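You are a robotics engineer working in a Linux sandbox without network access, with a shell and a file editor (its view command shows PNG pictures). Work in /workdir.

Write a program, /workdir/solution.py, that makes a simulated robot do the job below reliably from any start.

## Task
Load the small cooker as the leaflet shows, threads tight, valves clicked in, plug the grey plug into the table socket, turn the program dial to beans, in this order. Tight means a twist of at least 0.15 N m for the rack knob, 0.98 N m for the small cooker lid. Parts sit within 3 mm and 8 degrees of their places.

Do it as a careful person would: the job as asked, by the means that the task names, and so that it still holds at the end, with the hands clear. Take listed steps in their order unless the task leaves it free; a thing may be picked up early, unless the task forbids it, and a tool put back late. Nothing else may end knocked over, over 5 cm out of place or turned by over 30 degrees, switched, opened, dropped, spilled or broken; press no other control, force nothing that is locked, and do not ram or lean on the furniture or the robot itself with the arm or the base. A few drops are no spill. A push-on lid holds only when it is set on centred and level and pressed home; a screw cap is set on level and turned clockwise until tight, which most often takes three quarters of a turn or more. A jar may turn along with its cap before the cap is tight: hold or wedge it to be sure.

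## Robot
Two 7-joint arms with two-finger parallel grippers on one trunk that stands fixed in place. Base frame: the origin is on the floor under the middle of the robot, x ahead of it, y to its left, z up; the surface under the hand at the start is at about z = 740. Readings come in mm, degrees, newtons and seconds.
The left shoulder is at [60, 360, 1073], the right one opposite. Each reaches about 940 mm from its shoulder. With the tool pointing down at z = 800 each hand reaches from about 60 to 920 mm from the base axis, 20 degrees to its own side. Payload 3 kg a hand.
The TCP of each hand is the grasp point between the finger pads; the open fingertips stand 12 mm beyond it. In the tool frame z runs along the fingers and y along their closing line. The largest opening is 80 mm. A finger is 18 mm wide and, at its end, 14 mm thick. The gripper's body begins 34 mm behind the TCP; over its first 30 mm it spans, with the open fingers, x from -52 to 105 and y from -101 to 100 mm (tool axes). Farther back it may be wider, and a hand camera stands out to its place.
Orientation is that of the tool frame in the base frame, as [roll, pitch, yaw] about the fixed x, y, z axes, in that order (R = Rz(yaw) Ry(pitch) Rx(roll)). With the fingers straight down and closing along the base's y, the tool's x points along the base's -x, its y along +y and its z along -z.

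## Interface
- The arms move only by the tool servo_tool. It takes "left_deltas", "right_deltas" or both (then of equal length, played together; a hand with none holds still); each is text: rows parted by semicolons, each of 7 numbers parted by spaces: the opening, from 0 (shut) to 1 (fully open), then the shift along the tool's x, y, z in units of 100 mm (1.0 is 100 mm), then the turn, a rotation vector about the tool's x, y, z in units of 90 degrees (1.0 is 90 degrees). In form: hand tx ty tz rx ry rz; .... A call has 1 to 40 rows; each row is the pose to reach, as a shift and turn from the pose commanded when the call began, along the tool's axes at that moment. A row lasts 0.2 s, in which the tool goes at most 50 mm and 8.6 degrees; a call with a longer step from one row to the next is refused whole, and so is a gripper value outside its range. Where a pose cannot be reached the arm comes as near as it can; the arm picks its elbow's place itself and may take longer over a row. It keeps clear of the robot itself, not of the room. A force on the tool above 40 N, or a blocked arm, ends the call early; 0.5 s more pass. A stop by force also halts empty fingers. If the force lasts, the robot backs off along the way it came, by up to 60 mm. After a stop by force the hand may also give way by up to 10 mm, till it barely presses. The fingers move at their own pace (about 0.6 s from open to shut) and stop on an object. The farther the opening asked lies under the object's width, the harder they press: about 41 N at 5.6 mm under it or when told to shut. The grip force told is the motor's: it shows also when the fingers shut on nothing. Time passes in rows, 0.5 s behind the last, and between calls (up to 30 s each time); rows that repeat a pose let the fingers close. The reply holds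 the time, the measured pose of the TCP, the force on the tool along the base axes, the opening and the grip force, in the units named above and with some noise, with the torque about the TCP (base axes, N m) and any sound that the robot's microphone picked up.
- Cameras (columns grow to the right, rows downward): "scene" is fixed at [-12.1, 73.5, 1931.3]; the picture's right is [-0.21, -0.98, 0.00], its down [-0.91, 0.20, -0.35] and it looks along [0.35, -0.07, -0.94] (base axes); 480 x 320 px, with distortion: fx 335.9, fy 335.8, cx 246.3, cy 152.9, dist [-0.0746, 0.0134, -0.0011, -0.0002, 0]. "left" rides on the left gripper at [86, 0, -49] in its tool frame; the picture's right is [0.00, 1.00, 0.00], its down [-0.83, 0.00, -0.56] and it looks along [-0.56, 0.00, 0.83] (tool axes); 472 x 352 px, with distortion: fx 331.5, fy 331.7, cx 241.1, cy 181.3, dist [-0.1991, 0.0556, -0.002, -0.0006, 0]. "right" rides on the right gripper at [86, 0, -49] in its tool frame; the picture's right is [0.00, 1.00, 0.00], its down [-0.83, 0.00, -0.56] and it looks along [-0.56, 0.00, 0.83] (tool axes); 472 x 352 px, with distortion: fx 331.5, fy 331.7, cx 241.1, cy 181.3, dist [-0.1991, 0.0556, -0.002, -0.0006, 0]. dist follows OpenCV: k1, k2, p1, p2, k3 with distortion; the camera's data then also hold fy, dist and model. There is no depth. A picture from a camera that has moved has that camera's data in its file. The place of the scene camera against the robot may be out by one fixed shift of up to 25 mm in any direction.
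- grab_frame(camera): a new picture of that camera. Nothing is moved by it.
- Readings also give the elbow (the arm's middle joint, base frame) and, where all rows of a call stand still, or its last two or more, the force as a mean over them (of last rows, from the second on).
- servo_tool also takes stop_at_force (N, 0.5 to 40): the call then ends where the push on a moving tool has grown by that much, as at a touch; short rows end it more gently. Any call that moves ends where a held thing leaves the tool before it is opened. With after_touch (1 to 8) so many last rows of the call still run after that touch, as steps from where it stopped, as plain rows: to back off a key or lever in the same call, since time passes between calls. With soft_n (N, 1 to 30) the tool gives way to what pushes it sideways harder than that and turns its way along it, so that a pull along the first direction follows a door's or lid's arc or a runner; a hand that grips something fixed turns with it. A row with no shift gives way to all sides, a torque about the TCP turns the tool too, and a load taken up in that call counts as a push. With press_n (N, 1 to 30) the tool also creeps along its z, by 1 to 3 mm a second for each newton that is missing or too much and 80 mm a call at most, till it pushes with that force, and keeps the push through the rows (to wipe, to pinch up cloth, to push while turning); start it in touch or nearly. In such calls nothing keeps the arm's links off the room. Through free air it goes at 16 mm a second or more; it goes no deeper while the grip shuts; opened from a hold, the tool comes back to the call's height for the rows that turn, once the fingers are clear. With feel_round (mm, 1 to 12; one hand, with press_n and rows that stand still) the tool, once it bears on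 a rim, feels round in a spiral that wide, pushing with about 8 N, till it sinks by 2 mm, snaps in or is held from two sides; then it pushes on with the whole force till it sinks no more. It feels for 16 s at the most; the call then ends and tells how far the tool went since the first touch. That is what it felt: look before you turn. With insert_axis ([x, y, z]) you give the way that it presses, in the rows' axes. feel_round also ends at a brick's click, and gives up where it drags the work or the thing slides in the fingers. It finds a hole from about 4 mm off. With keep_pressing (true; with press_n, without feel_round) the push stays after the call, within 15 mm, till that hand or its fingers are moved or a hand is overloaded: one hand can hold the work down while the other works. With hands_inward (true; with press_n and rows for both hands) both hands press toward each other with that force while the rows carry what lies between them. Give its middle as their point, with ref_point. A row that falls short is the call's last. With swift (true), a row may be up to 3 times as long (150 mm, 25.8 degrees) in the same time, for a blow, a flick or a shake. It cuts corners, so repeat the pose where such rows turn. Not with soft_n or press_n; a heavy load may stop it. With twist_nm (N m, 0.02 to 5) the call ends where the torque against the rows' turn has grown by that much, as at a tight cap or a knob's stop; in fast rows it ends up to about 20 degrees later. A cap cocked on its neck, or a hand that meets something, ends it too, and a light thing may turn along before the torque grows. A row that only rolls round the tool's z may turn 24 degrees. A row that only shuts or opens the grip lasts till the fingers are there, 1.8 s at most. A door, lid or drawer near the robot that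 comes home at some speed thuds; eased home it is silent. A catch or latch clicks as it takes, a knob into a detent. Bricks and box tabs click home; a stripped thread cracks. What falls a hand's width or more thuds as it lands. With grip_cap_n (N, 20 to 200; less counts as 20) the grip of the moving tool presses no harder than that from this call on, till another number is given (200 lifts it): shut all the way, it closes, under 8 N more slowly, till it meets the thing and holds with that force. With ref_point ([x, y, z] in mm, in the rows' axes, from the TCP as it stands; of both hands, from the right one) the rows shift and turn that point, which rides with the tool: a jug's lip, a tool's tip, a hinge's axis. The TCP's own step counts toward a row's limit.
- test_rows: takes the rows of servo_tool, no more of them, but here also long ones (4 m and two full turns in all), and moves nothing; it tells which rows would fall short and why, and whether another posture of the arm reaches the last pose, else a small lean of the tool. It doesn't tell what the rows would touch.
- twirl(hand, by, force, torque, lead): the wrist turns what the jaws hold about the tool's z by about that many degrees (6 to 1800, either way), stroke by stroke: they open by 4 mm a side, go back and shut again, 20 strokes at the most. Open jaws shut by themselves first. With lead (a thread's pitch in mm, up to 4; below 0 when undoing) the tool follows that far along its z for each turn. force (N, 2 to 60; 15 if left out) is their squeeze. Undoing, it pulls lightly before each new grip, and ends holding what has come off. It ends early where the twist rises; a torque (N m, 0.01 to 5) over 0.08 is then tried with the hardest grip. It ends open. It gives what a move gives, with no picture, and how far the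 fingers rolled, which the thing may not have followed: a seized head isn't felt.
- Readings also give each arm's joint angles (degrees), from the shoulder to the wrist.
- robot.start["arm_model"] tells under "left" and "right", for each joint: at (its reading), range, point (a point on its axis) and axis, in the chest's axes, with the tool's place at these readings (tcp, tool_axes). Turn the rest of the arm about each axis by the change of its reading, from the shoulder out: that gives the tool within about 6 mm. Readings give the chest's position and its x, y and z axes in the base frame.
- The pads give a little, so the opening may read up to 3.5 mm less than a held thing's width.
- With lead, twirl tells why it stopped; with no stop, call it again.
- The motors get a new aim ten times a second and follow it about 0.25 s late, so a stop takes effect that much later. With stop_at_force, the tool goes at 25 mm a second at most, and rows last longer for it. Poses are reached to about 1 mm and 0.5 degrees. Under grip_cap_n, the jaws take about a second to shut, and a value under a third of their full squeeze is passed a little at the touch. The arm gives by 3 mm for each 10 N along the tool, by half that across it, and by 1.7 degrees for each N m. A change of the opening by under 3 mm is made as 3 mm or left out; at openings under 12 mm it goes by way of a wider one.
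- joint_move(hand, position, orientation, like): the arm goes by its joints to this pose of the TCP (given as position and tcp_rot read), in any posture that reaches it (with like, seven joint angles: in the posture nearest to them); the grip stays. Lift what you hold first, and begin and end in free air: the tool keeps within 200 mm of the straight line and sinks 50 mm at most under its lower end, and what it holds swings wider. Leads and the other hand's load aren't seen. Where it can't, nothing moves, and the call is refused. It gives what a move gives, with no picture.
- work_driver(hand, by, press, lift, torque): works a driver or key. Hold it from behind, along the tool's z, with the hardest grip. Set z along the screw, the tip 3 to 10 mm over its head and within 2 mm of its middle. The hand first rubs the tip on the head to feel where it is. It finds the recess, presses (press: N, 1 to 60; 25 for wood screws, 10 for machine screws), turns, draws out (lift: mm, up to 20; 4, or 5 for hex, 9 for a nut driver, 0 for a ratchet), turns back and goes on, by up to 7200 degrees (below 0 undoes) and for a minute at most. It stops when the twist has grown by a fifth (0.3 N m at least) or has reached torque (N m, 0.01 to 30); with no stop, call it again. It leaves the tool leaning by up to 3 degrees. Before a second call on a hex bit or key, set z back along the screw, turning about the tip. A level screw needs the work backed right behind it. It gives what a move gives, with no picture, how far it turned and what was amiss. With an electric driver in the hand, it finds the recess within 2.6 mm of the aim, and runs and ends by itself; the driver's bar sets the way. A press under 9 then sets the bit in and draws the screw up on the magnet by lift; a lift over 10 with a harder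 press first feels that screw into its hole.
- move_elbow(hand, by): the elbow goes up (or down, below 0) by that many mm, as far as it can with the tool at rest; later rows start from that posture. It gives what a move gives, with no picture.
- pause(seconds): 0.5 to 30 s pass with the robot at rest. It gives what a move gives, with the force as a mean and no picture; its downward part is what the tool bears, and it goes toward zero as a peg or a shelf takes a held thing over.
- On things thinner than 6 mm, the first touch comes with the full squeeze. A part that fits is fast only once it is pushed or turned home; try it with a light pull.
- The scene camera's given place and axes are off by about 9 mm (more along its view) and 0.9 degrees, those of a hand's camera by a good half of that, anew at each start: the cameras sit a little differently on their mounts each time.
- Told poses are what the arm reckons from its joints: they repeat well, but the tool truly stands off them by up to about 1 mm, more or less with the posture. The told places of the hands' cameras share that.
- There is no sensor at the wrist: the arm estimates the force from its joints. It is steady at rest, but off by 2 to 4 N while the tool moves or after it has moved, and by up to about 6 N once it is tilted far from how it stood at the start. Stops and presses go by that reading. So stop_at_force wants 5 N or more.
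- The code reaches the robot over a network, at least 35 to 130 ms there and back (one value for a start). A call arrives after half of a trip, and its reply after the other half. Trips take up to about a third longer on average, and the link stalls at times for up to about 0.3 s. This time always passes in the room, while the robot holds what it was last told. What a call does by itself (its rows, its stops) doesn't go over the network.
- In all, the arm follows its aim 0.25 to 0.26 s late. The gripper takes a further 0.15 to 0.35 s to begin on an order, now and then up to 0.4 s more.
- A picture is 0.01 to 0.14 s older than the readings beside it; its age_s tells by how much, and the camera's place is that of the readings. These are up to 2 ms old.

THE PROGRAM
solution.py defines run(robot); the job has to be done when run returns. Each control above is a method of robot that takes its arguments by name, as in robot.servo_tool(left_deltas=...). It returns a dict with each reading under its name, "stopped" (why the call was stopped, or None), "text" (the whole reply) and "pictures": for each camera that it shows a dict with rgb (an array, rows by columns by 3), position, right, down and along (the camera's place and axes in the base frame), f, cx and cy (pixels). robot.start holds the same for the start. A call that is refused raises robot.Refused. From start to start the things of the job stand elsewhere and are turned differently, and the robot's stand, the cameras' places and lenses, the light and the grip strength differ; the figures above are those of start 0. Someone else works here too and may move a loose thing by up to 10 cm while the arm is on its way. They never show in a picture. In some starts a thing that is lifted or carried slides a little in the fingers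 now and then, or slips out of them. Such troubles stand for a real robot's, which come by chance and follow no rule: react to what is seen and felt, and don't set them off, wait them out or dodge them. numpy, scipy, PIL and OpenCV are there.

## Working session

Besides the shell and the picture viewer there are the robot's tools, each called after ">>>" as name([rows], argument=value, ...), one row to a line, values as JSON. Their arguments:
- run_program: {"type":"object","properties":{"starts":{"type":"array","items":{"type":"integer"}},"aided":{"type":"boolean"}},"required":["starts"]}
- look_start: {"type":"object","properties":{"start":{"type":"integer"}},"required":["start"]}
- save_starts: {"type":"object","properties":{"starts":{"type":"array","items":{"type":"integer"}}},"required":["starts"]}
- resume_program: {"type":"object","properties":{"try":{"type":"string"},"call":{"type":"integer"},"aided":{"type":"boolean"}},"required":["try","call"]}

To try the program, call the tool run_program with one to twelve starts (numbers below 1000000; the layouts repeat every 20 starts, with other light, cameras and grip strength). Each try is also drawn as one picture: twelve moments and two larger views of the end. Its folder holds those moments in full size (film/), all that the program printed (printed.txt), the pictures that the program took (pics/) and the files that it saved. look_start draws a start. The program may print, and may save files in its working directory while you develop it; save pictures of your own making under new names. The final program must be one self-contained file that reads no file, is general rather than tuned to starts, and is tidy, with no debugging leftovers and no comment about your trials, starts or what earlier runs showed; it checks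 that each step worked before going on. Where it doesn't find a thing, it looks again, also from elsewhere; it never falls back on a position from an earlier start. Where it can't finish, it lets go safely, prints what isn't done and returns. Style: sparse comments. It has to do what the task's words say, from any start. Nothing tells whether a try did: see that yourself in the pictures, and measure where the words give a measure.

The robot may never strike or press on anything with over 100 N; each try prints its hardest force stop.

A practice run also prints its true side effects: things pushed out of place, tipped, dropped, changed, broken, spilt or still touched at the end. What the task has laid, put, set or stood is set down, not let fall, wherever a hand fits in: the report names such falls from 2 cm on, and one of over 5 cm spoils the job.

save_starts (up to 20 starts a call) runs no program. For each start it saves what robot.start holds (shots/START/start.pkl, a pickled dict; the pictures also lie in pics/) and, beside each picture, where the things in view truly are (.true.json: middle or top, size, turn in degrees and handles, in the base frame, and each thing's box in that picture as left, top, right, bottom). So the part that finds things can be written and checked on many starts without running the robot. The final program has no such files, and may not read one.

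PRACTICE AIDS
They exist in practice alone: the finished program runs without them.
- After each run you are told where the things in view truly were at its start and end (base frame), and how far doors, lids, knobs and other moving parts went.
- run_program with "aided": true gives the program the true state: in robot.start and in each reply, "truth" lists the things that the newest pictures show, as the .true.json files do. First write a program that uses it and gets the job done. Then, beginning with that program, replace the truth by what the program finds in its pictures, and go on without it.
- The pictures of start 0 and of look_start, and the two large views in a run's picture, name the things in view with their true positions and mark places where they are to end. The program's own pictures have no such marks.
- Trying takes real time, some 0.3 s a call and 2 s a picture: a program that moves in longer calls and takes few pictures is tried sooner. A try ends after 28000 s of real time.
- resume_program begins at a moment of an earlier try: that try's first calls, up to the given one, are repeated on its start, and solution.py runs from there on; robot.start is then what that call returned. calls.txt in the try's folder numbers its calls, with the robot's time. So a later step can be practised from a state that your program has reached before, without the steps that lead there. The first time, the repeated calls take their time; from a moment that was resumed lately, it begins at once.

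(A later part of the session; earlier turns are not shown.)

```bash
cd /workdir; cat src/b_arm.py src/d_plan.py
```

```text
class Chain:
    """The kinematics of one arm, for many postures at once."""

    def __init__(self, model, chest, chest_axes):
        axes = np.array(chest_axes, float).T
        self.zero = np.array(model['at'], float)
        self.low, self.high = np.array(model['range'], float).T
        self.points = np.array(model['point']) @ axes.T + chest
        self.axes = unit(np.array(model['axis']) @ axes.T)
        self.cross = np.array([np.cross(np.eye(3), a) for a in self.axes])
        self.tcp = axes @ model['tcp'] + chest
        self.tool = Rotation.from_matrix(axes @ np.array(model['tool_axes']).T).as_matrix()

    def forward(self, q):
        angles = np.radians(q - self.zero)[..., None, None]
        R, t = np.tile(np.eye(3), (len(q), 1, 1)), np.zeros((len(q), 3))
        points, axes = [], []
        for i, K in enumerate(self.cross):
            points.append(R @ self.points[i] + t)
            axes.append(R @ self.axes[i])
            R = R @ (np.eye(3) + np.sin(angles[:, i]) * K + (1 - np.cos(angles[:, i])) * (K @ K))
            t = points[-1] - R @ self.points[i]
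        return R @ self.tcp + t, R @ self.tool, np.stack(points, 1), np.stack(axes, 1)

    def solve(self, goals, q, rounds):
        q = np.maximum(q, self.low + (0, 0, 0, 30, 0, 0, 0))  # start with the elbow bent the right way
        for _ in range(rounds):
            place, R, points, axes = self.forward(q)
            off = Rotation.from_matrix(goals[..., :3, :3] @ R.transpose(0, 2, 1)).as_rotvec()
            error = np.hstack([goals[..., :3, 3] - place, 300 * off])
            miss = norm(error)
            if miss.max() < 1:
                break
            J = np.concatenate([np.cross(axes, place[:, None] - points), 300 * axes], 2).transpose(0, 2, 1)
            error *= np.minimum(1, 150 / (miss + 1e-9))[:, None]
            free = np.ones_like(q)
            for _ in range(2):
                Jf = J * free[:, None]
                pull = np.linalg.solve(Jf @ Jf.transpose(0, 2, 1) + 300 * np.eye(6), error[..., None])
                step = np.degrees((Jf * pull).sum(1))
                free *= ~((q <= self.low) & (step < 0) | (q >= self.high) & (step > 0))
            q = np.clip(q + step, self.low, self.high)
        return q, miss

    def seeds(self, goals):
        """A few postures to start from for each goal, elbow up."""
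        heading = bearing(goals[:, :3, 3] - self.points[0]) * np.sign(self.axes[0, 2])
        middle = (self.low[6] + self.high[6]) / 2
        kinds = [(0, 0, 0, 110, 0, 70, middle + roll) for roll in (-110, 0, 110)]
        kinds += [(-35 * side, 25, 30 * side, 110, -70 * side * flip, 90, middle + roll)
                  for side in (-1, 1) for flip in (-1, 1) for roll in (-80, 80)]
        kinds += [(55 * side, -20, -75 * side, 150, -50 * side, 50, middle + roll) for side in (-1, 1) for roll in (-80, 80)]
        q = np.tile(np.array(kinds, float), (len(goals), 1, 1))
        q[..., 0] += heading[:, None]
        return q

    def strain(self, q, world):
        """How awkward the postures are: near a joint's end, stretched out, or with a link near a thing."""
        margin = np.minimum(q - self.low, self.high - q)
        _, _, points, axes = self.forward(q)
        elbow, wrist = points[:, 3], points[:, 5]
        links = [wrist + axes[:, 5] * s for s in (-60, 0, 60)] + [wrist + (elbow - wrist) * f for f in (.3, .6, 1)]
        room = world.room(np.stack(links, 1), far=130) - 70
        return (((20 / (margin + .5)) ** 2).clip(0, 200).sum(1) + 1000 * (margin[:, 3] < 3)
                + (np.maximum(0, 65 - margin[:, [0, 2]]) ** 2).sum(1) / 200 + (np.maximum(0, 50 - q[:, 3]) / 8) ** 2
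                + (np.maximum(0, 40 - room) / 10) ** 3 + np.maximum(0, 1200 - elbow[:, 2]) / 100)

    def track(self, q, paths, world):
        """The worst strain met when each posture follows its own row of poses."""
        worst = np.zeros(len(q))
        for i in range(paths.shape[-3]):
            q, miss = self.solve(paths[..., i, :, :], q, 7)
            worst = np.maximum(worst, self.strain(q, world) + 1000 * (miss > 3))
        return worst

    def best_postures(self, paths, world, hints=None):
        """For each row of poses, the best posture to begin it in and the strain of following it."""
        seeds = self.seeds(paths[:, 0])
        if hints is not None:
            seeds = np.hstack([seeds, hints[:, None]])
        paths = np.repeat(paths, seeds.shape[1], 0)
        q, miss = self.solve(paths[:, 0], seeds.reshape(-1, 7), 22)
        strain, found = np.full(len(q), 1e4), miss < 3
        if found.any():
            strain[found] = self.track(q[found], paths[found], world)
        strain = strain.reshape(seeds.shape[:2])
        return q.reshape(seeds.shape)[np.arange(len(seeds)), strain.argmin(1)], strain.min(1)


def stations(poses, step=130, angle=30):
    return [poses[0]] + [T for A, B in zip(poses, poses[1:]) for T in between(A, B, step, angle)]


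def padded(paths):
    longest = max(map(len, paths))
    return np.array([path + path[-1:] * (longest - len(path)) for path in paths])


def whole_turns(A, B):
    """The whole turns about the upright that a wrist might add on its way from A to B."""
    return [spin for spin in (0, -1, 1) if abs(heading_change(A, B) + 360 * spin) < 310]


def upright_at(place, T):
    """The tool's pose at place that points straight down and keeps the heading of T."""
    return shift(*place) @ pointing(bearing(T[:3, 1]) - 90)


def raised(T, height):
    return shift(z=height) @ T


def backed(T, distance):
    return T @ shift(z=-distance)


def clicked(reply):
    heard = [line for line in reply['text'].split('\n') if line.startswith('heard')]
    return any(word in line for line in heard for word in ('snap', 'click'))


class Link:
    """The robot and its latest readings."""

    def __init__(self, robot):
        self.robot, self.readings, self.clicks = robot, dict(robot.start), 0

    def call(self, control, **arguments):
        try:
            reply = getattr(self.robot, control)(**arguments)
        except self.robot.Refused as refusal:
            raise Failed('%s was refused: %s' % (control, refusal))
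        self.readings.update(reply)
        self.clicks += clicked(reply)
        return reply


class Arm:
    def __init__(self, link, side, world):
        self.link, self.side, self.world = link, side, world
        self.sign = 1 if side == 'left' else -1
        start = link.readings
        self.chain = Chain(start['arm_model'][side], vec(*start['chest position']), start['chest axes'])
        self.opening = 80
        self.partner = self.load = self.in_hand = self.width = self.trail = None

    def reading(self, name):
        return np.array(self.link.readings['%s_%s' % (self.side, name)], float)

    @property
    def pose(self):
        T = shift(*self.reading('position'))
        T[:3, :3] = Rotation.from_euler('xyz', self.reading('tcp_rot'), degrees=True).as_matrix()
        return T

    @property
    def gap(self):
        return float(self.reading('finger_gap'))

    @property
    def load_pose(self):
        return self.pose @ self.in_hand

    @property
    def holding(self):
        return self.load is not None and self.opening == 0 and self.gap > 1.5

    def grip_changed(self):
        """The lid's handle pries the fingers apart as it is twisted; no other load should."""
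        change = self.gap - (self.width or self.gap)
        return change < -2 or change > 3 and self.load != 'lid'

    def rows(self, poses, unwrap=False):
        """With unwrap, turns go on past 180 degrees instead of changing sign."""
        rows, last = [], np.zeros(3)
        for T in inverse(self.pose) @ np.array(poses):
            turned = rotvec_of(T)
            last = min([turned, turned - 360 * unit(turned) * unwrap], key=lambda other: norm(other - last))
            rows.append([np.clip(self.opening / 80, 0, 1), *place_of(T) / 100, *last / 90])
        return {self.side + '_deltas': ';'.join(' '.join('%.5f' % v for v in row) for row in rows)}

    def play(self, poses, **options):
        while True:
            rows, poses = poses[:40], poses[40:]
            reply = self.link.call('servo_tool', **self.rows(rows), **options)
            if self.load and self.opening == 0 and ('left the tool' in reply['text'] or self.grip_changed()):
                self.width = self.gap
                raise Failed('the %s slipped in the hand' % self.load)
            if reply['stopped'] or not poses or self.off(rows[-1]) > 20:
                return reply
            poses = between(self.pose, poses[0], 45, 8) + poses[1:]

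    def line(self, goal, step=30, angle=7, **options):
        return self.play(between(self.pose, goal, step, angle) + [goal], **options)

    def off(self, goal):
        return apart(self.pose, goal)

    def go(self, goal, step=30):
        reply = self.line(goal, step)
        if not reply['stopped'] and self.off(goal) > 2:
            reply = self.line(goal, step)
        if reply['stopped'] or self.off(goal) > 5:
            raise Failed('the %s hand did not get there (%s)' % (self.side, reply['stopped'] or 'out of reach'))

    def touch(self, way, force=7):
        """Moves by way, the last of it slowly, till it meets something; tells whether it did."""
        start, goal = self.pose, shift(*way) @ self.pose
        near = shift(*unit(way) * max(0, norm(way) - 15)) @ start
        return bool(self.play(between(start, near, 5, 5) + between(near, goal, 2, 5), stop_at_force=force)['stopped'])

    def jaws(self, opening, **options):
        self.opening = opening
        return self.play([self.pose] * 3, **options)

    def feel(self, way, force, width):
        """Feels round for the opening ahead and presses into it."""
        self.play([self.pose] * 5, press_n=force, feel_round=width, insert_axis=(way @ self.pose[:3, :3]).tolist())

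    def press(self, way, force, rows=8):
        self.play([self.pose] * rows, press_n=force, insert_axis=(way @ self.pose[:3, :3]).tolist())

    def short_of(self, goal, way):
        return (place_of(goal) - place_of(self.pose)) @ way

    def points(self):
        points = hand_points(max(self.gap, self.opening))
        return np.vstack([points, carry(self.in_hand, part_points(self.load))]) if self.load else points

    def routes(self, goal):
        """The ways to goal that keep clear of the things, lowest first: up, across and down."""
        ends, points = (self.pose, goal), self.points()
        rooms = np.minimum(self.world.room_at(ends, points, floor=15), 12) - 3
        lowest = min(T[2, 3] for T in ends)
        if norm((ends[0] - goal)[:2, 3]) > 150:
            lowest = max(lowest, *(CRUISE + T[2, 3] - carry(T, points)[:, 2].min() for T in ends))
        for height, spin in itertools.product(np.arange(lowest, max(lowest + 1, 1300), 40), whole_turns(*ends)):
            A, B = (raised(T, max(0, height - T[2, 3])) for T in ends)
            rows = between(ends[0], A, 45, 8) + between(A, B, 45, 8, spin) + between(B, goal, 45, 8)
            fine = np.array(stations([ends[0]] + rows, 23, 8))
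            needed = [room + np.maximum(0, norm((fine - T)[:, :2, 3]) - 10) / 3 for room, T in zip(rooms, ends)]
            if (self.world.room_at(fine, points, floor=15) >= np.minimum(np.min(needed, 0), 25)).all():
                yield rows

    def reaches(self, poses):
        """Whether the robot reckons that the arm can follow the poses from its present posture."""
        poses = [poses[i] for i in np.unique(np.linspace(0, len(poses) - 1, 40).round().astype(int))]
        try:
            return 'fall short' not in self.link.call('test_rows', **self.rows(poses, True))['text']
        except Failed:
            return False

    def follow(self, goal, onward, limit=1000):
        """Takes the easiest route to goal that leaves the arm able to go on; tells whether there was one."""
        routes = list(itertools.islice(self.routes(goal), 6))
        if not routes:
            return False
        paths = padded([rows[1::2] + onward for rows in routes])
        strain = self.chain.track(np.tile(self.reading('joint angles'), (len(paths), 1)), paths, self.world)
        for i in np.argsort(strain + [.1 * len(rows) for rows in routes])[:4]:
            if strain[i] < limit and self.reaches(routes[i] + onward):
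                reply = self.play(routes[i] + [goal])
                if reply['stopped']:
                    raise Failed('the %s hand was stopped on its way (%s)' % (self.side, reply['stopped']))
                if 2 < self.off(goal) < 20:
                    self.line(goal)
                return self.off(goal) < 5
        return False

    def travel(self, goal, then=()):
        """Goes to goal through free air, in a posture that can go on to the poses then; tells whether it could."""
        onward = stations([goal, *then])
        best = 1000 if self.load else self.chain.best_postures(np.array([onward]), self.world)[1][0]
        for _ in range(3):
            if self.follow(goal, onward, min(best + 12, 1000)):
                return True
            if not self.ease():
                break
        if self.load not in ('pot', 'bean pan', 'rice pan') and self.rise():
            for high in self.high_poses(goal):
                if self.refold(stations([high, raised(goal, high[2, 3] - goal[2, 3]), goal]), onward) \
                        and self.follow(goal, onward):
                    return True
        return self.follow(goal, onward, 2000)

    def strains(self, ends):
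        """The strain after a short, straight move to each of the poses; it is high where a thing is in the way."""
        start, points = self.pose, self.points()
        needed = min(self.world.room_at([start], points, floor=15)[0], 12) - 3
        rooms = np.array([self.world.room_at(between(start, T, 18, 8), points, floor=15).min() for T in ends])
        q, miss = self.chain.solve(np.array(ends), np.tile(self.reading('joint angles'), (len(ends), 1)), 12)
        return self.chain.strain(q, self.world) + 1000 * (miss > 3) + 10 * np.maximum(0, needed - rooms)

    def ease(self):
        """Makes a short move that takes the arm out of an awkward posture; tells whether there was such a move."""
        start = self.pose
        righted = between(start, upright_at(place_of(start), start), 45, 25)[0]
        ends = [shift(*unit(vec(*way)) * 60) @ T for T in (start, righted)
                for way in itertools.product((0, -1, 1), (0, -1, 1), (0, 1))]
        strains = self.strains(ends)
        for i in np.argsort(strains)[:5]:
            if strains[i] < strains[0] - 3 and self.reaches(between(start, ends[i], 18, 8)):
                return not self.line(ends[i], 18)['stopped']
        return False

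    def high_poses(self, T):
        x, y, z = place_of(T)
        inward = vec(500, y / 2 + 120 * self.sign, 1190)
        return [put_at(T, vec(np.clip(x, 380, 520), y, max(z, 1190))), put_at(T, inward), upright_at(inward, T)]

    def rise(self):
        return self.pose[2, 3] > 1185 and self.pose[0, 3] < 530 \
            or any(self.follow(high, [high], 2000) for high in self.high_poses(self.pose))

    def refold(self, path, onward):
        """Goes by the joints to the start of the path, in the posture that suits it and the way onward best."""
        last = self.chain.best_postures(np.array([onward]), self.world)[0]
        for T in path[::-1]:
            last = self.chain.solve(T, last, 8)[0]
        like, strain = self.chain.best_postures(np.array([path + onward[1:]]), self.world, last)
        if strain[0] >= 1000:
            return False
        try:
            reply = self.link.call(
                'joint_move', hand=self.side, position=place_of(path[0]).tolist(), like=like[0].tolist(),
                orientation=Rotation.from_matrix(path[0][:3, :3]).as_euler('xyz', degrees=True).tolist())
        except Failed:
            return False
        if reply['stopped']:
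            raise Failed('the %s hand was stopped on its way (%s)' % (self.side, reply['stopped']))
        return True

    def bring(self, goal, then=()):
        if not self.travel(goal, then):
            raise Failed('the %s hand found no way there' % self.side)

    def park(self):
        if self.pose[1, 3] * self.sign < 540 or self.pose[2, 3] < 1100:
            self.bring(shift(400, 600 * self.sign, 1150) @ pointing(35 * self.sign))


class Grip:
    """A way to hold a part: the tool's pose in the part's frame, the opening before it and the width held, give or
    take play."""

    def __init__(self, tool, opening, width, cost=0.0, play=2.5):
        self.tool, self.opening, self.width, self.cost, self.play = tool, opening, width, cost, play


def upright(height, opening, width, pitches=(0,), yaws=(0,)):
    return [Grip(shift(z=height + max(0, abs(pitch) - 35) * .3) @ pointing(yaw, pitch), opening, width, abs(pitch) / 10)
            for yaw in yaws for pitch in pitches]


def lying(length, opening, width):
    """Grips on a part that lies with its x up, leaning so that they also serve once it stands."""
    return [Grip(shift(9.3, 0, length) @ pointing(yaw, pitch), opening, width, cost)
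            for yaw, pitch, cost in [(180, 55, 0), (180, 65, 2), (0, -62, 0), (0, -70, 2)]]


def from_above(length, opening, width, yaws, cost=0.0):
    """Grips on a part that lies with its x up and is to stay so."""
    return [Grip(shift(-7, 0, length) @ turn(y=90) @ turn(z=yaw) @ shift(-4 * np.sign(pitch), 0, 14.5 + abs(pitch) / 18)
                 @ pointing(0, pitch), opening, width, cost + abs(pitch) / 15) for yaw in yaws for pitch in (0, 25, 31, -20, -35, -50)]


def any_way_up(height, radius, opening, width, spin=0):
    """Grips on a part that stands on either end or lies with its x, turned by spin, up; the first two can tip it."""
    ways = [(21 - radius, 23, 0, -57), (21 - radius, 23, 180, 34), (0, height - 5, 0, 0),
            (max(0, 17 - radius), height / 2, 0, -90), (max(0, 17 - radius), height / 2, 180, 90)]
    return [Grip(turn(z=spin) @ end @ shift(x, 0, z) @ pointing(yaw, pitch), opening, width)
            for end in (turn(), shift(z=height) @ turn(x=180)) for x, z, yaw, pitch in ways]


LEANS = (0, 15, -15, 28, -30, -45, -55)
GRIPS = {
    'pot': [Grip(shift(0, 92, 122) @ pointing(yaw), 40, 3.5) for yaw in (0, 180)],
    'rack': upright(105, 50, 11, yaws=range(0, 120, 20)),
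    'bean pan': upright(45.5, 55, 25),
    'rice pan': upright(45.5, 55, 25),
    'knob': upright(17, 50, 29),
    'lid': [Grip(LID_HANDLE @ shift(z=3) @ pointing(yaw), 55, 17.5) for yaw in (0, 180)],
    'steam valve': upright(18, 48, 26, LEANS),
    'float valve': lying(22, 32, 12),
    'drip cup': upright(40, 58, 39.5, (0, 20, -20, 30, -30, 40, -40), (90, -90)),
    'spoon': lying(105, 36, 17),
    'plug': [Grip(shift(-16, 0, 18) @ pointing(yaw, pitch), 48, 26, cost)
             for yaw, pitch, cost in [(180, -35, 0), (0, 25, 3)]],
}
# Grips that only have to move a part across the table.
LOOSE_GRIPS = {
    'rack': upright(103, 50, 11, (0, 25, -25), range(0, 120, 30)),
    'bean pan': upright(45.5, 55, 25, (0, 15, -15, -28)),
    'rice pan': upright(45.5, 55, 25, (0, 15, -15, -28)),
    'knob': upright(17, 50, 29, LEANS),
    'lid': [Grip(LID_HANDLE @ shift(z=3) @ pointing(yaw, pitch), 55, 17.5, abs(pitch) / 10)
            for yaw in (0, 180) for pitch in (0, 20, -20)],
    'steam valve': GRIPS['steam valve'],
    'float valve': from_above(17, 32, 12, (0, 180)) + from_above(12, 42, 22.5, (90, -90), 6)
    + from_above(18, 32, 14, (-15, 15, 165, 195), 4),
    'drip cup': upright(34, 58, 39.5, (0, 25, -25, -45), (90, -90)) + upright(34, 42, 23, (0, 25, -25, -45), (0, 180)),
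    'spoon': from_above(92, 36, 17, (0, 180)),
}
TOPPLED_GRIPS = {
    'knob': any_way_up(22, 15.3, 50, 29),
    'steam valve': any_way_up(24, 13.5, 48, 26),
    'float valve': [Grip(HEADSTAND @ shift(5, 0, 16.5) @ pointing(*way), 32, 12) for way in [(180, 30), (0, -30)]],
    'drip cup': any_way_up(42, 19.8, 42, 23) + any_way_up(42, 11.7, 58, 39.5, 90),
}
LAID_OUT = {'float valve': headed((0, 90, -90, 180), on_side(6.5, 12)), 'spoon': headed((0, -45, 45), on_side(6.7, 85)),
            'drip cup': headed((0, 90)), 'lid': headed((-54, 36, 126, -144))}
ROUND = [turn(z=a) for a in range(0, 360, 15)]
SYMMETRY = {'lid': [turn()], 'plug': [turn()], 'drip cup': [turn(), turn(z=180)], 'spoon': [turn(), turn(z=180)],
            'rack': [turn(), turn(z=120), turn(z=240)]}


def spins(name, T):
    """The poses in which the part looks as it does in T; one that lies keeps its x up."""
    return [T] if lies(T) else [T @ S for S in SYMMETRY.get(name, ROUND)]


def aligned(name, T, like):
    """T turned about the part's own axis, as far as the part's symmetry allows, to be nearest to like."""
    if name in SYMMETRY or lies(T):
        return min(spins(name, T), key=lambda other: norm(rotvec_of(inverse(like) @ other)))
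    return T @ turn(z=bearing((inverse(T) @ like)[:3, 0]))


def is_large(name):
    return MODELS[name].size > 60


def hover_of(name):
    return 120 if is_large(name) else 70


class Errand:
    """Where a part may go and how it may be held, with the lift and the twist that the hand needs there."""

    def __init__(self, name, goals, grips, lift=50, twist=0):
        self.name, self.goals, self.grips, self.lift, self.twist = name, goals, grips, lift, twist


class Plan:
    """The arm and grip for an errand, with the tool's poses where it takes and leaves the part."""

    def __init__(self, cost, arm, grip, take, leave):
        self.cost, self.arm, self.grip, self.take, self.leave = cost, arm, grip, take, leave
        self.path = None

    def paths(self, errand):
        height = max(self.take[2, 3] + 70, self.leave[2, 3] + errand.lift)
        lifted, over = (raised(T, height - T[2, 3]) for T in (self.take, self.leave))
        first = stations([backed(self.take, hover_of(errand.name)), self.take, lifted], 70)
        last = stations([over, self.leave, self.leave @ turn(z=errand.twist)])[1:]
        return [first + between(lifted, over, 130, 30, spin) + last for spin in whole_turns(lifted, over)]


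def tool_costs(world, arm, name, poses, gap, way):
    """What it costs to bring the tool to each of the poses from way(pose)."""
    cost = np.maximum(0, [-arm.sign * T[1, 3] for T in poses]) / 40
    for points, scale in [(finger_points(gap), 5), (HAND, 5 if is_large(name) else 3)]:
        room = np.minimum(world.room_at(poses, points, [name], floor=15),
                          world.room_at([way(T, 30) for T in poses], points, [name]))
        cost += (np.maximum(0, 14 - room) / scale) ** 2 + 1000 * (room < 1)
    cost += 25 * (room < 5) * (way is backed) + 1000 * (World().room_at(poses, hand_points(gap)) < -1)
    free = np.flatnonzero(cost < 1000)
    if len(free):
        cost[free] += arm.chain.best_postures(np.array([[way(poses[i], 70), poses[i]] for i in free]), world)[1]
    return cost


def make_plan(world, arms, errand, shunned=()):
    """The cheapest way to run the errand, or None; it keeps away from the grips of plans that went wrong."""
    name, plans = errand.name, []
    for arm, grip in itertools.product(arms, errand.grips):
        takes, leaves = ([T @ grip.tool for T in poses] for poses in (spins(name, world[name]), errand.goals))
        cost = tool_costs(world, arm, name, takes, grip.opening, backed)
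        failed = [bad.take for bad in shunned if bad.arm is arm and norm((bad.take - takes[0])[:3, 3]) < 200]
        cost += [sum(8 + 17 * (apart(bad, T) < 45) for bad in failed) for T in takes]
        if cost.min() < 1000:
            cost = cost[:, None] + tool_costs(world, arm, name, leaves, grip.width + 10, raised) + grip.cost
            cost += np.array([[abs(heading_change(A, B)) for B in leaves] for A in takes]) / 90
            for i, j in zip(*np.unravel_index(np.argsort(cost, None)[:4], cost.shape)):
                plans.append(Plan(cost[i, j], arm, grip, takes[i], leaves[j]))
    plans = sorted((plan for plan in plans if plan.cost < 1000), key=lambda plan: plan.cost)
    rated = []
    for arm in arms:
        options = [(plan, path) for plan in [own for own in plans if own.arm is arm][:10] for path in plan.paths(errand)]
        if options:
            strains = arm.chain.best_postures(padded([path for _, path in options]), world)[1]
            rated += [(plan.cost + strain + len(path) / 8, plan, path) for (plan, path), strain in zip(options, strains)]
    cost, plan, path = min(rated, key=lambda option: option[0], default=(1000, None, None))
    if cost < 1000:
        plan.cost, plan.path = cost, path
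        return plan


def makeshift_grips(world, arms, name):
    """The easiest of many grips from above, for a part that lies awkwardly and only has to come free."""
    T, rated = world[name], []
    for yaw in range(0, 360, 15):
        frame = shift(*middle_of(name, T)[:2]) @ turn(z=yaw + bearing(T[:3, 2 * lies(T)]))
        x, y, z = carry(inverse(frame) @ T, MODELS[name].points).T
        for along in np.linspace(x.min() + 3, x.max() - 3, 5):
            held, near = (np.abs(x - along) < reach for reach in (7, 12))
            width = np.ptp(y[held])
            if np.ptp(y[near]) - 1 < width < 45:
                over = frame @ shift(along, y[held].min() + width / 2, max(TABLE + 14.5, z[held].max() - 14))
                tools = [over @ shift(-pitch / 8, 0, abs(pitch) / 18) @ pointing(0, pitch) for pitch in (0, 15, 30, -20, -35, -50)]
                costs = np.min([tool_costs(world, arm, name, tools, width + 12, backed) for arm in arms], 0)
                grip = Grip(inverse(T) @ tools[costs.argmin()], width + 12, width, abs(along) / 4 + width / 5, width * .6)
                rated.append((costs.min() + grip.cost, grip))
    return [grip for cost, grip in sorted(rated, key=lambda pair: pair[0])[:8] if cost < 1000]


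def free_spots(world, outline, name, rest=None):
    """Poses for the part on open stretches of the table that are easy to reach, the best first."""
    cooker, size = place_of(world['cooker']), MODELS[name].size
    places = table_grid(30).reshape(-1, 3)
    off_cord = (places[:, 0] < cooker[0] - size) | (places[:, 1] > cooker[1] + 200)
    places = places[(inland(outline, places) > size + 30) & off_cord]
    room = world.room(places[:, None] + np.outer((10, 60, 120, 180), UP), [name], floor=1000, far=250) - size
    reach = np.hypot(places[:, 0] - 60, np.abs(places[:, 1]) - 360)
    merit = np.minimum(room, 110) - norm(places - place_of(world[name])) / 12 - np.abs(reach - 480) / 4 \
        - np.maximum(0, np.abs(places[:, 1]) - 400) / 3
    spots = distinct([(m, shift(*place)) for m, place, r in zip(merit, places, room) if r > 25], 6, 80)
    rests = headed(range(0, 360, 45), rest) if rest is not None else LAID_OUT.get(name, [np.eye(4)])
    return [spot @ T for _, spot in spots for T in rests]


def way_out(world, arm):
    """Rows that lift the load, first sliding it aside if something hangs over it."""
    start, points = arm.pose, arm.points()
    ways = [[start, raised(start, 60)], [start, backed(start, 60)]]
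    for distance, heading in itertools.product((10, 20, 35, 50), range(0, 360, 30)):
        aside = shift(*carry(turn(z=heading), vec(distance, 0, 2))) @ start
        ways.append([aside, raised(aside, 60)])
    begun = min(2, world.room_at([start], points, floor=1000)[0] - 2.5)
    stand = World(leaflet=world['leaflet'])  # its place is known less well, so it gets a wider berth

    def worth(way):
        slide, rise = (world.room_at(between(A, B, 8, 8), points, floor=1000).min() for A, B in zip([start] + way, way))
        rise = min(rise, stand.room_at(between(*way, 8, 8), points, floor=1000).min() - 16)
        return min(rise, 9) - norm(place_of(way[0]) - place_of(start)) / 8 - 100 * (slide < begun)

    first, second = ways[0] if worth(ways[0]) >= 9 else max(ways, key=worth)
    return between(start, first, 8, 8) + [first] + between(first, second, 15, 8) + [second]
```

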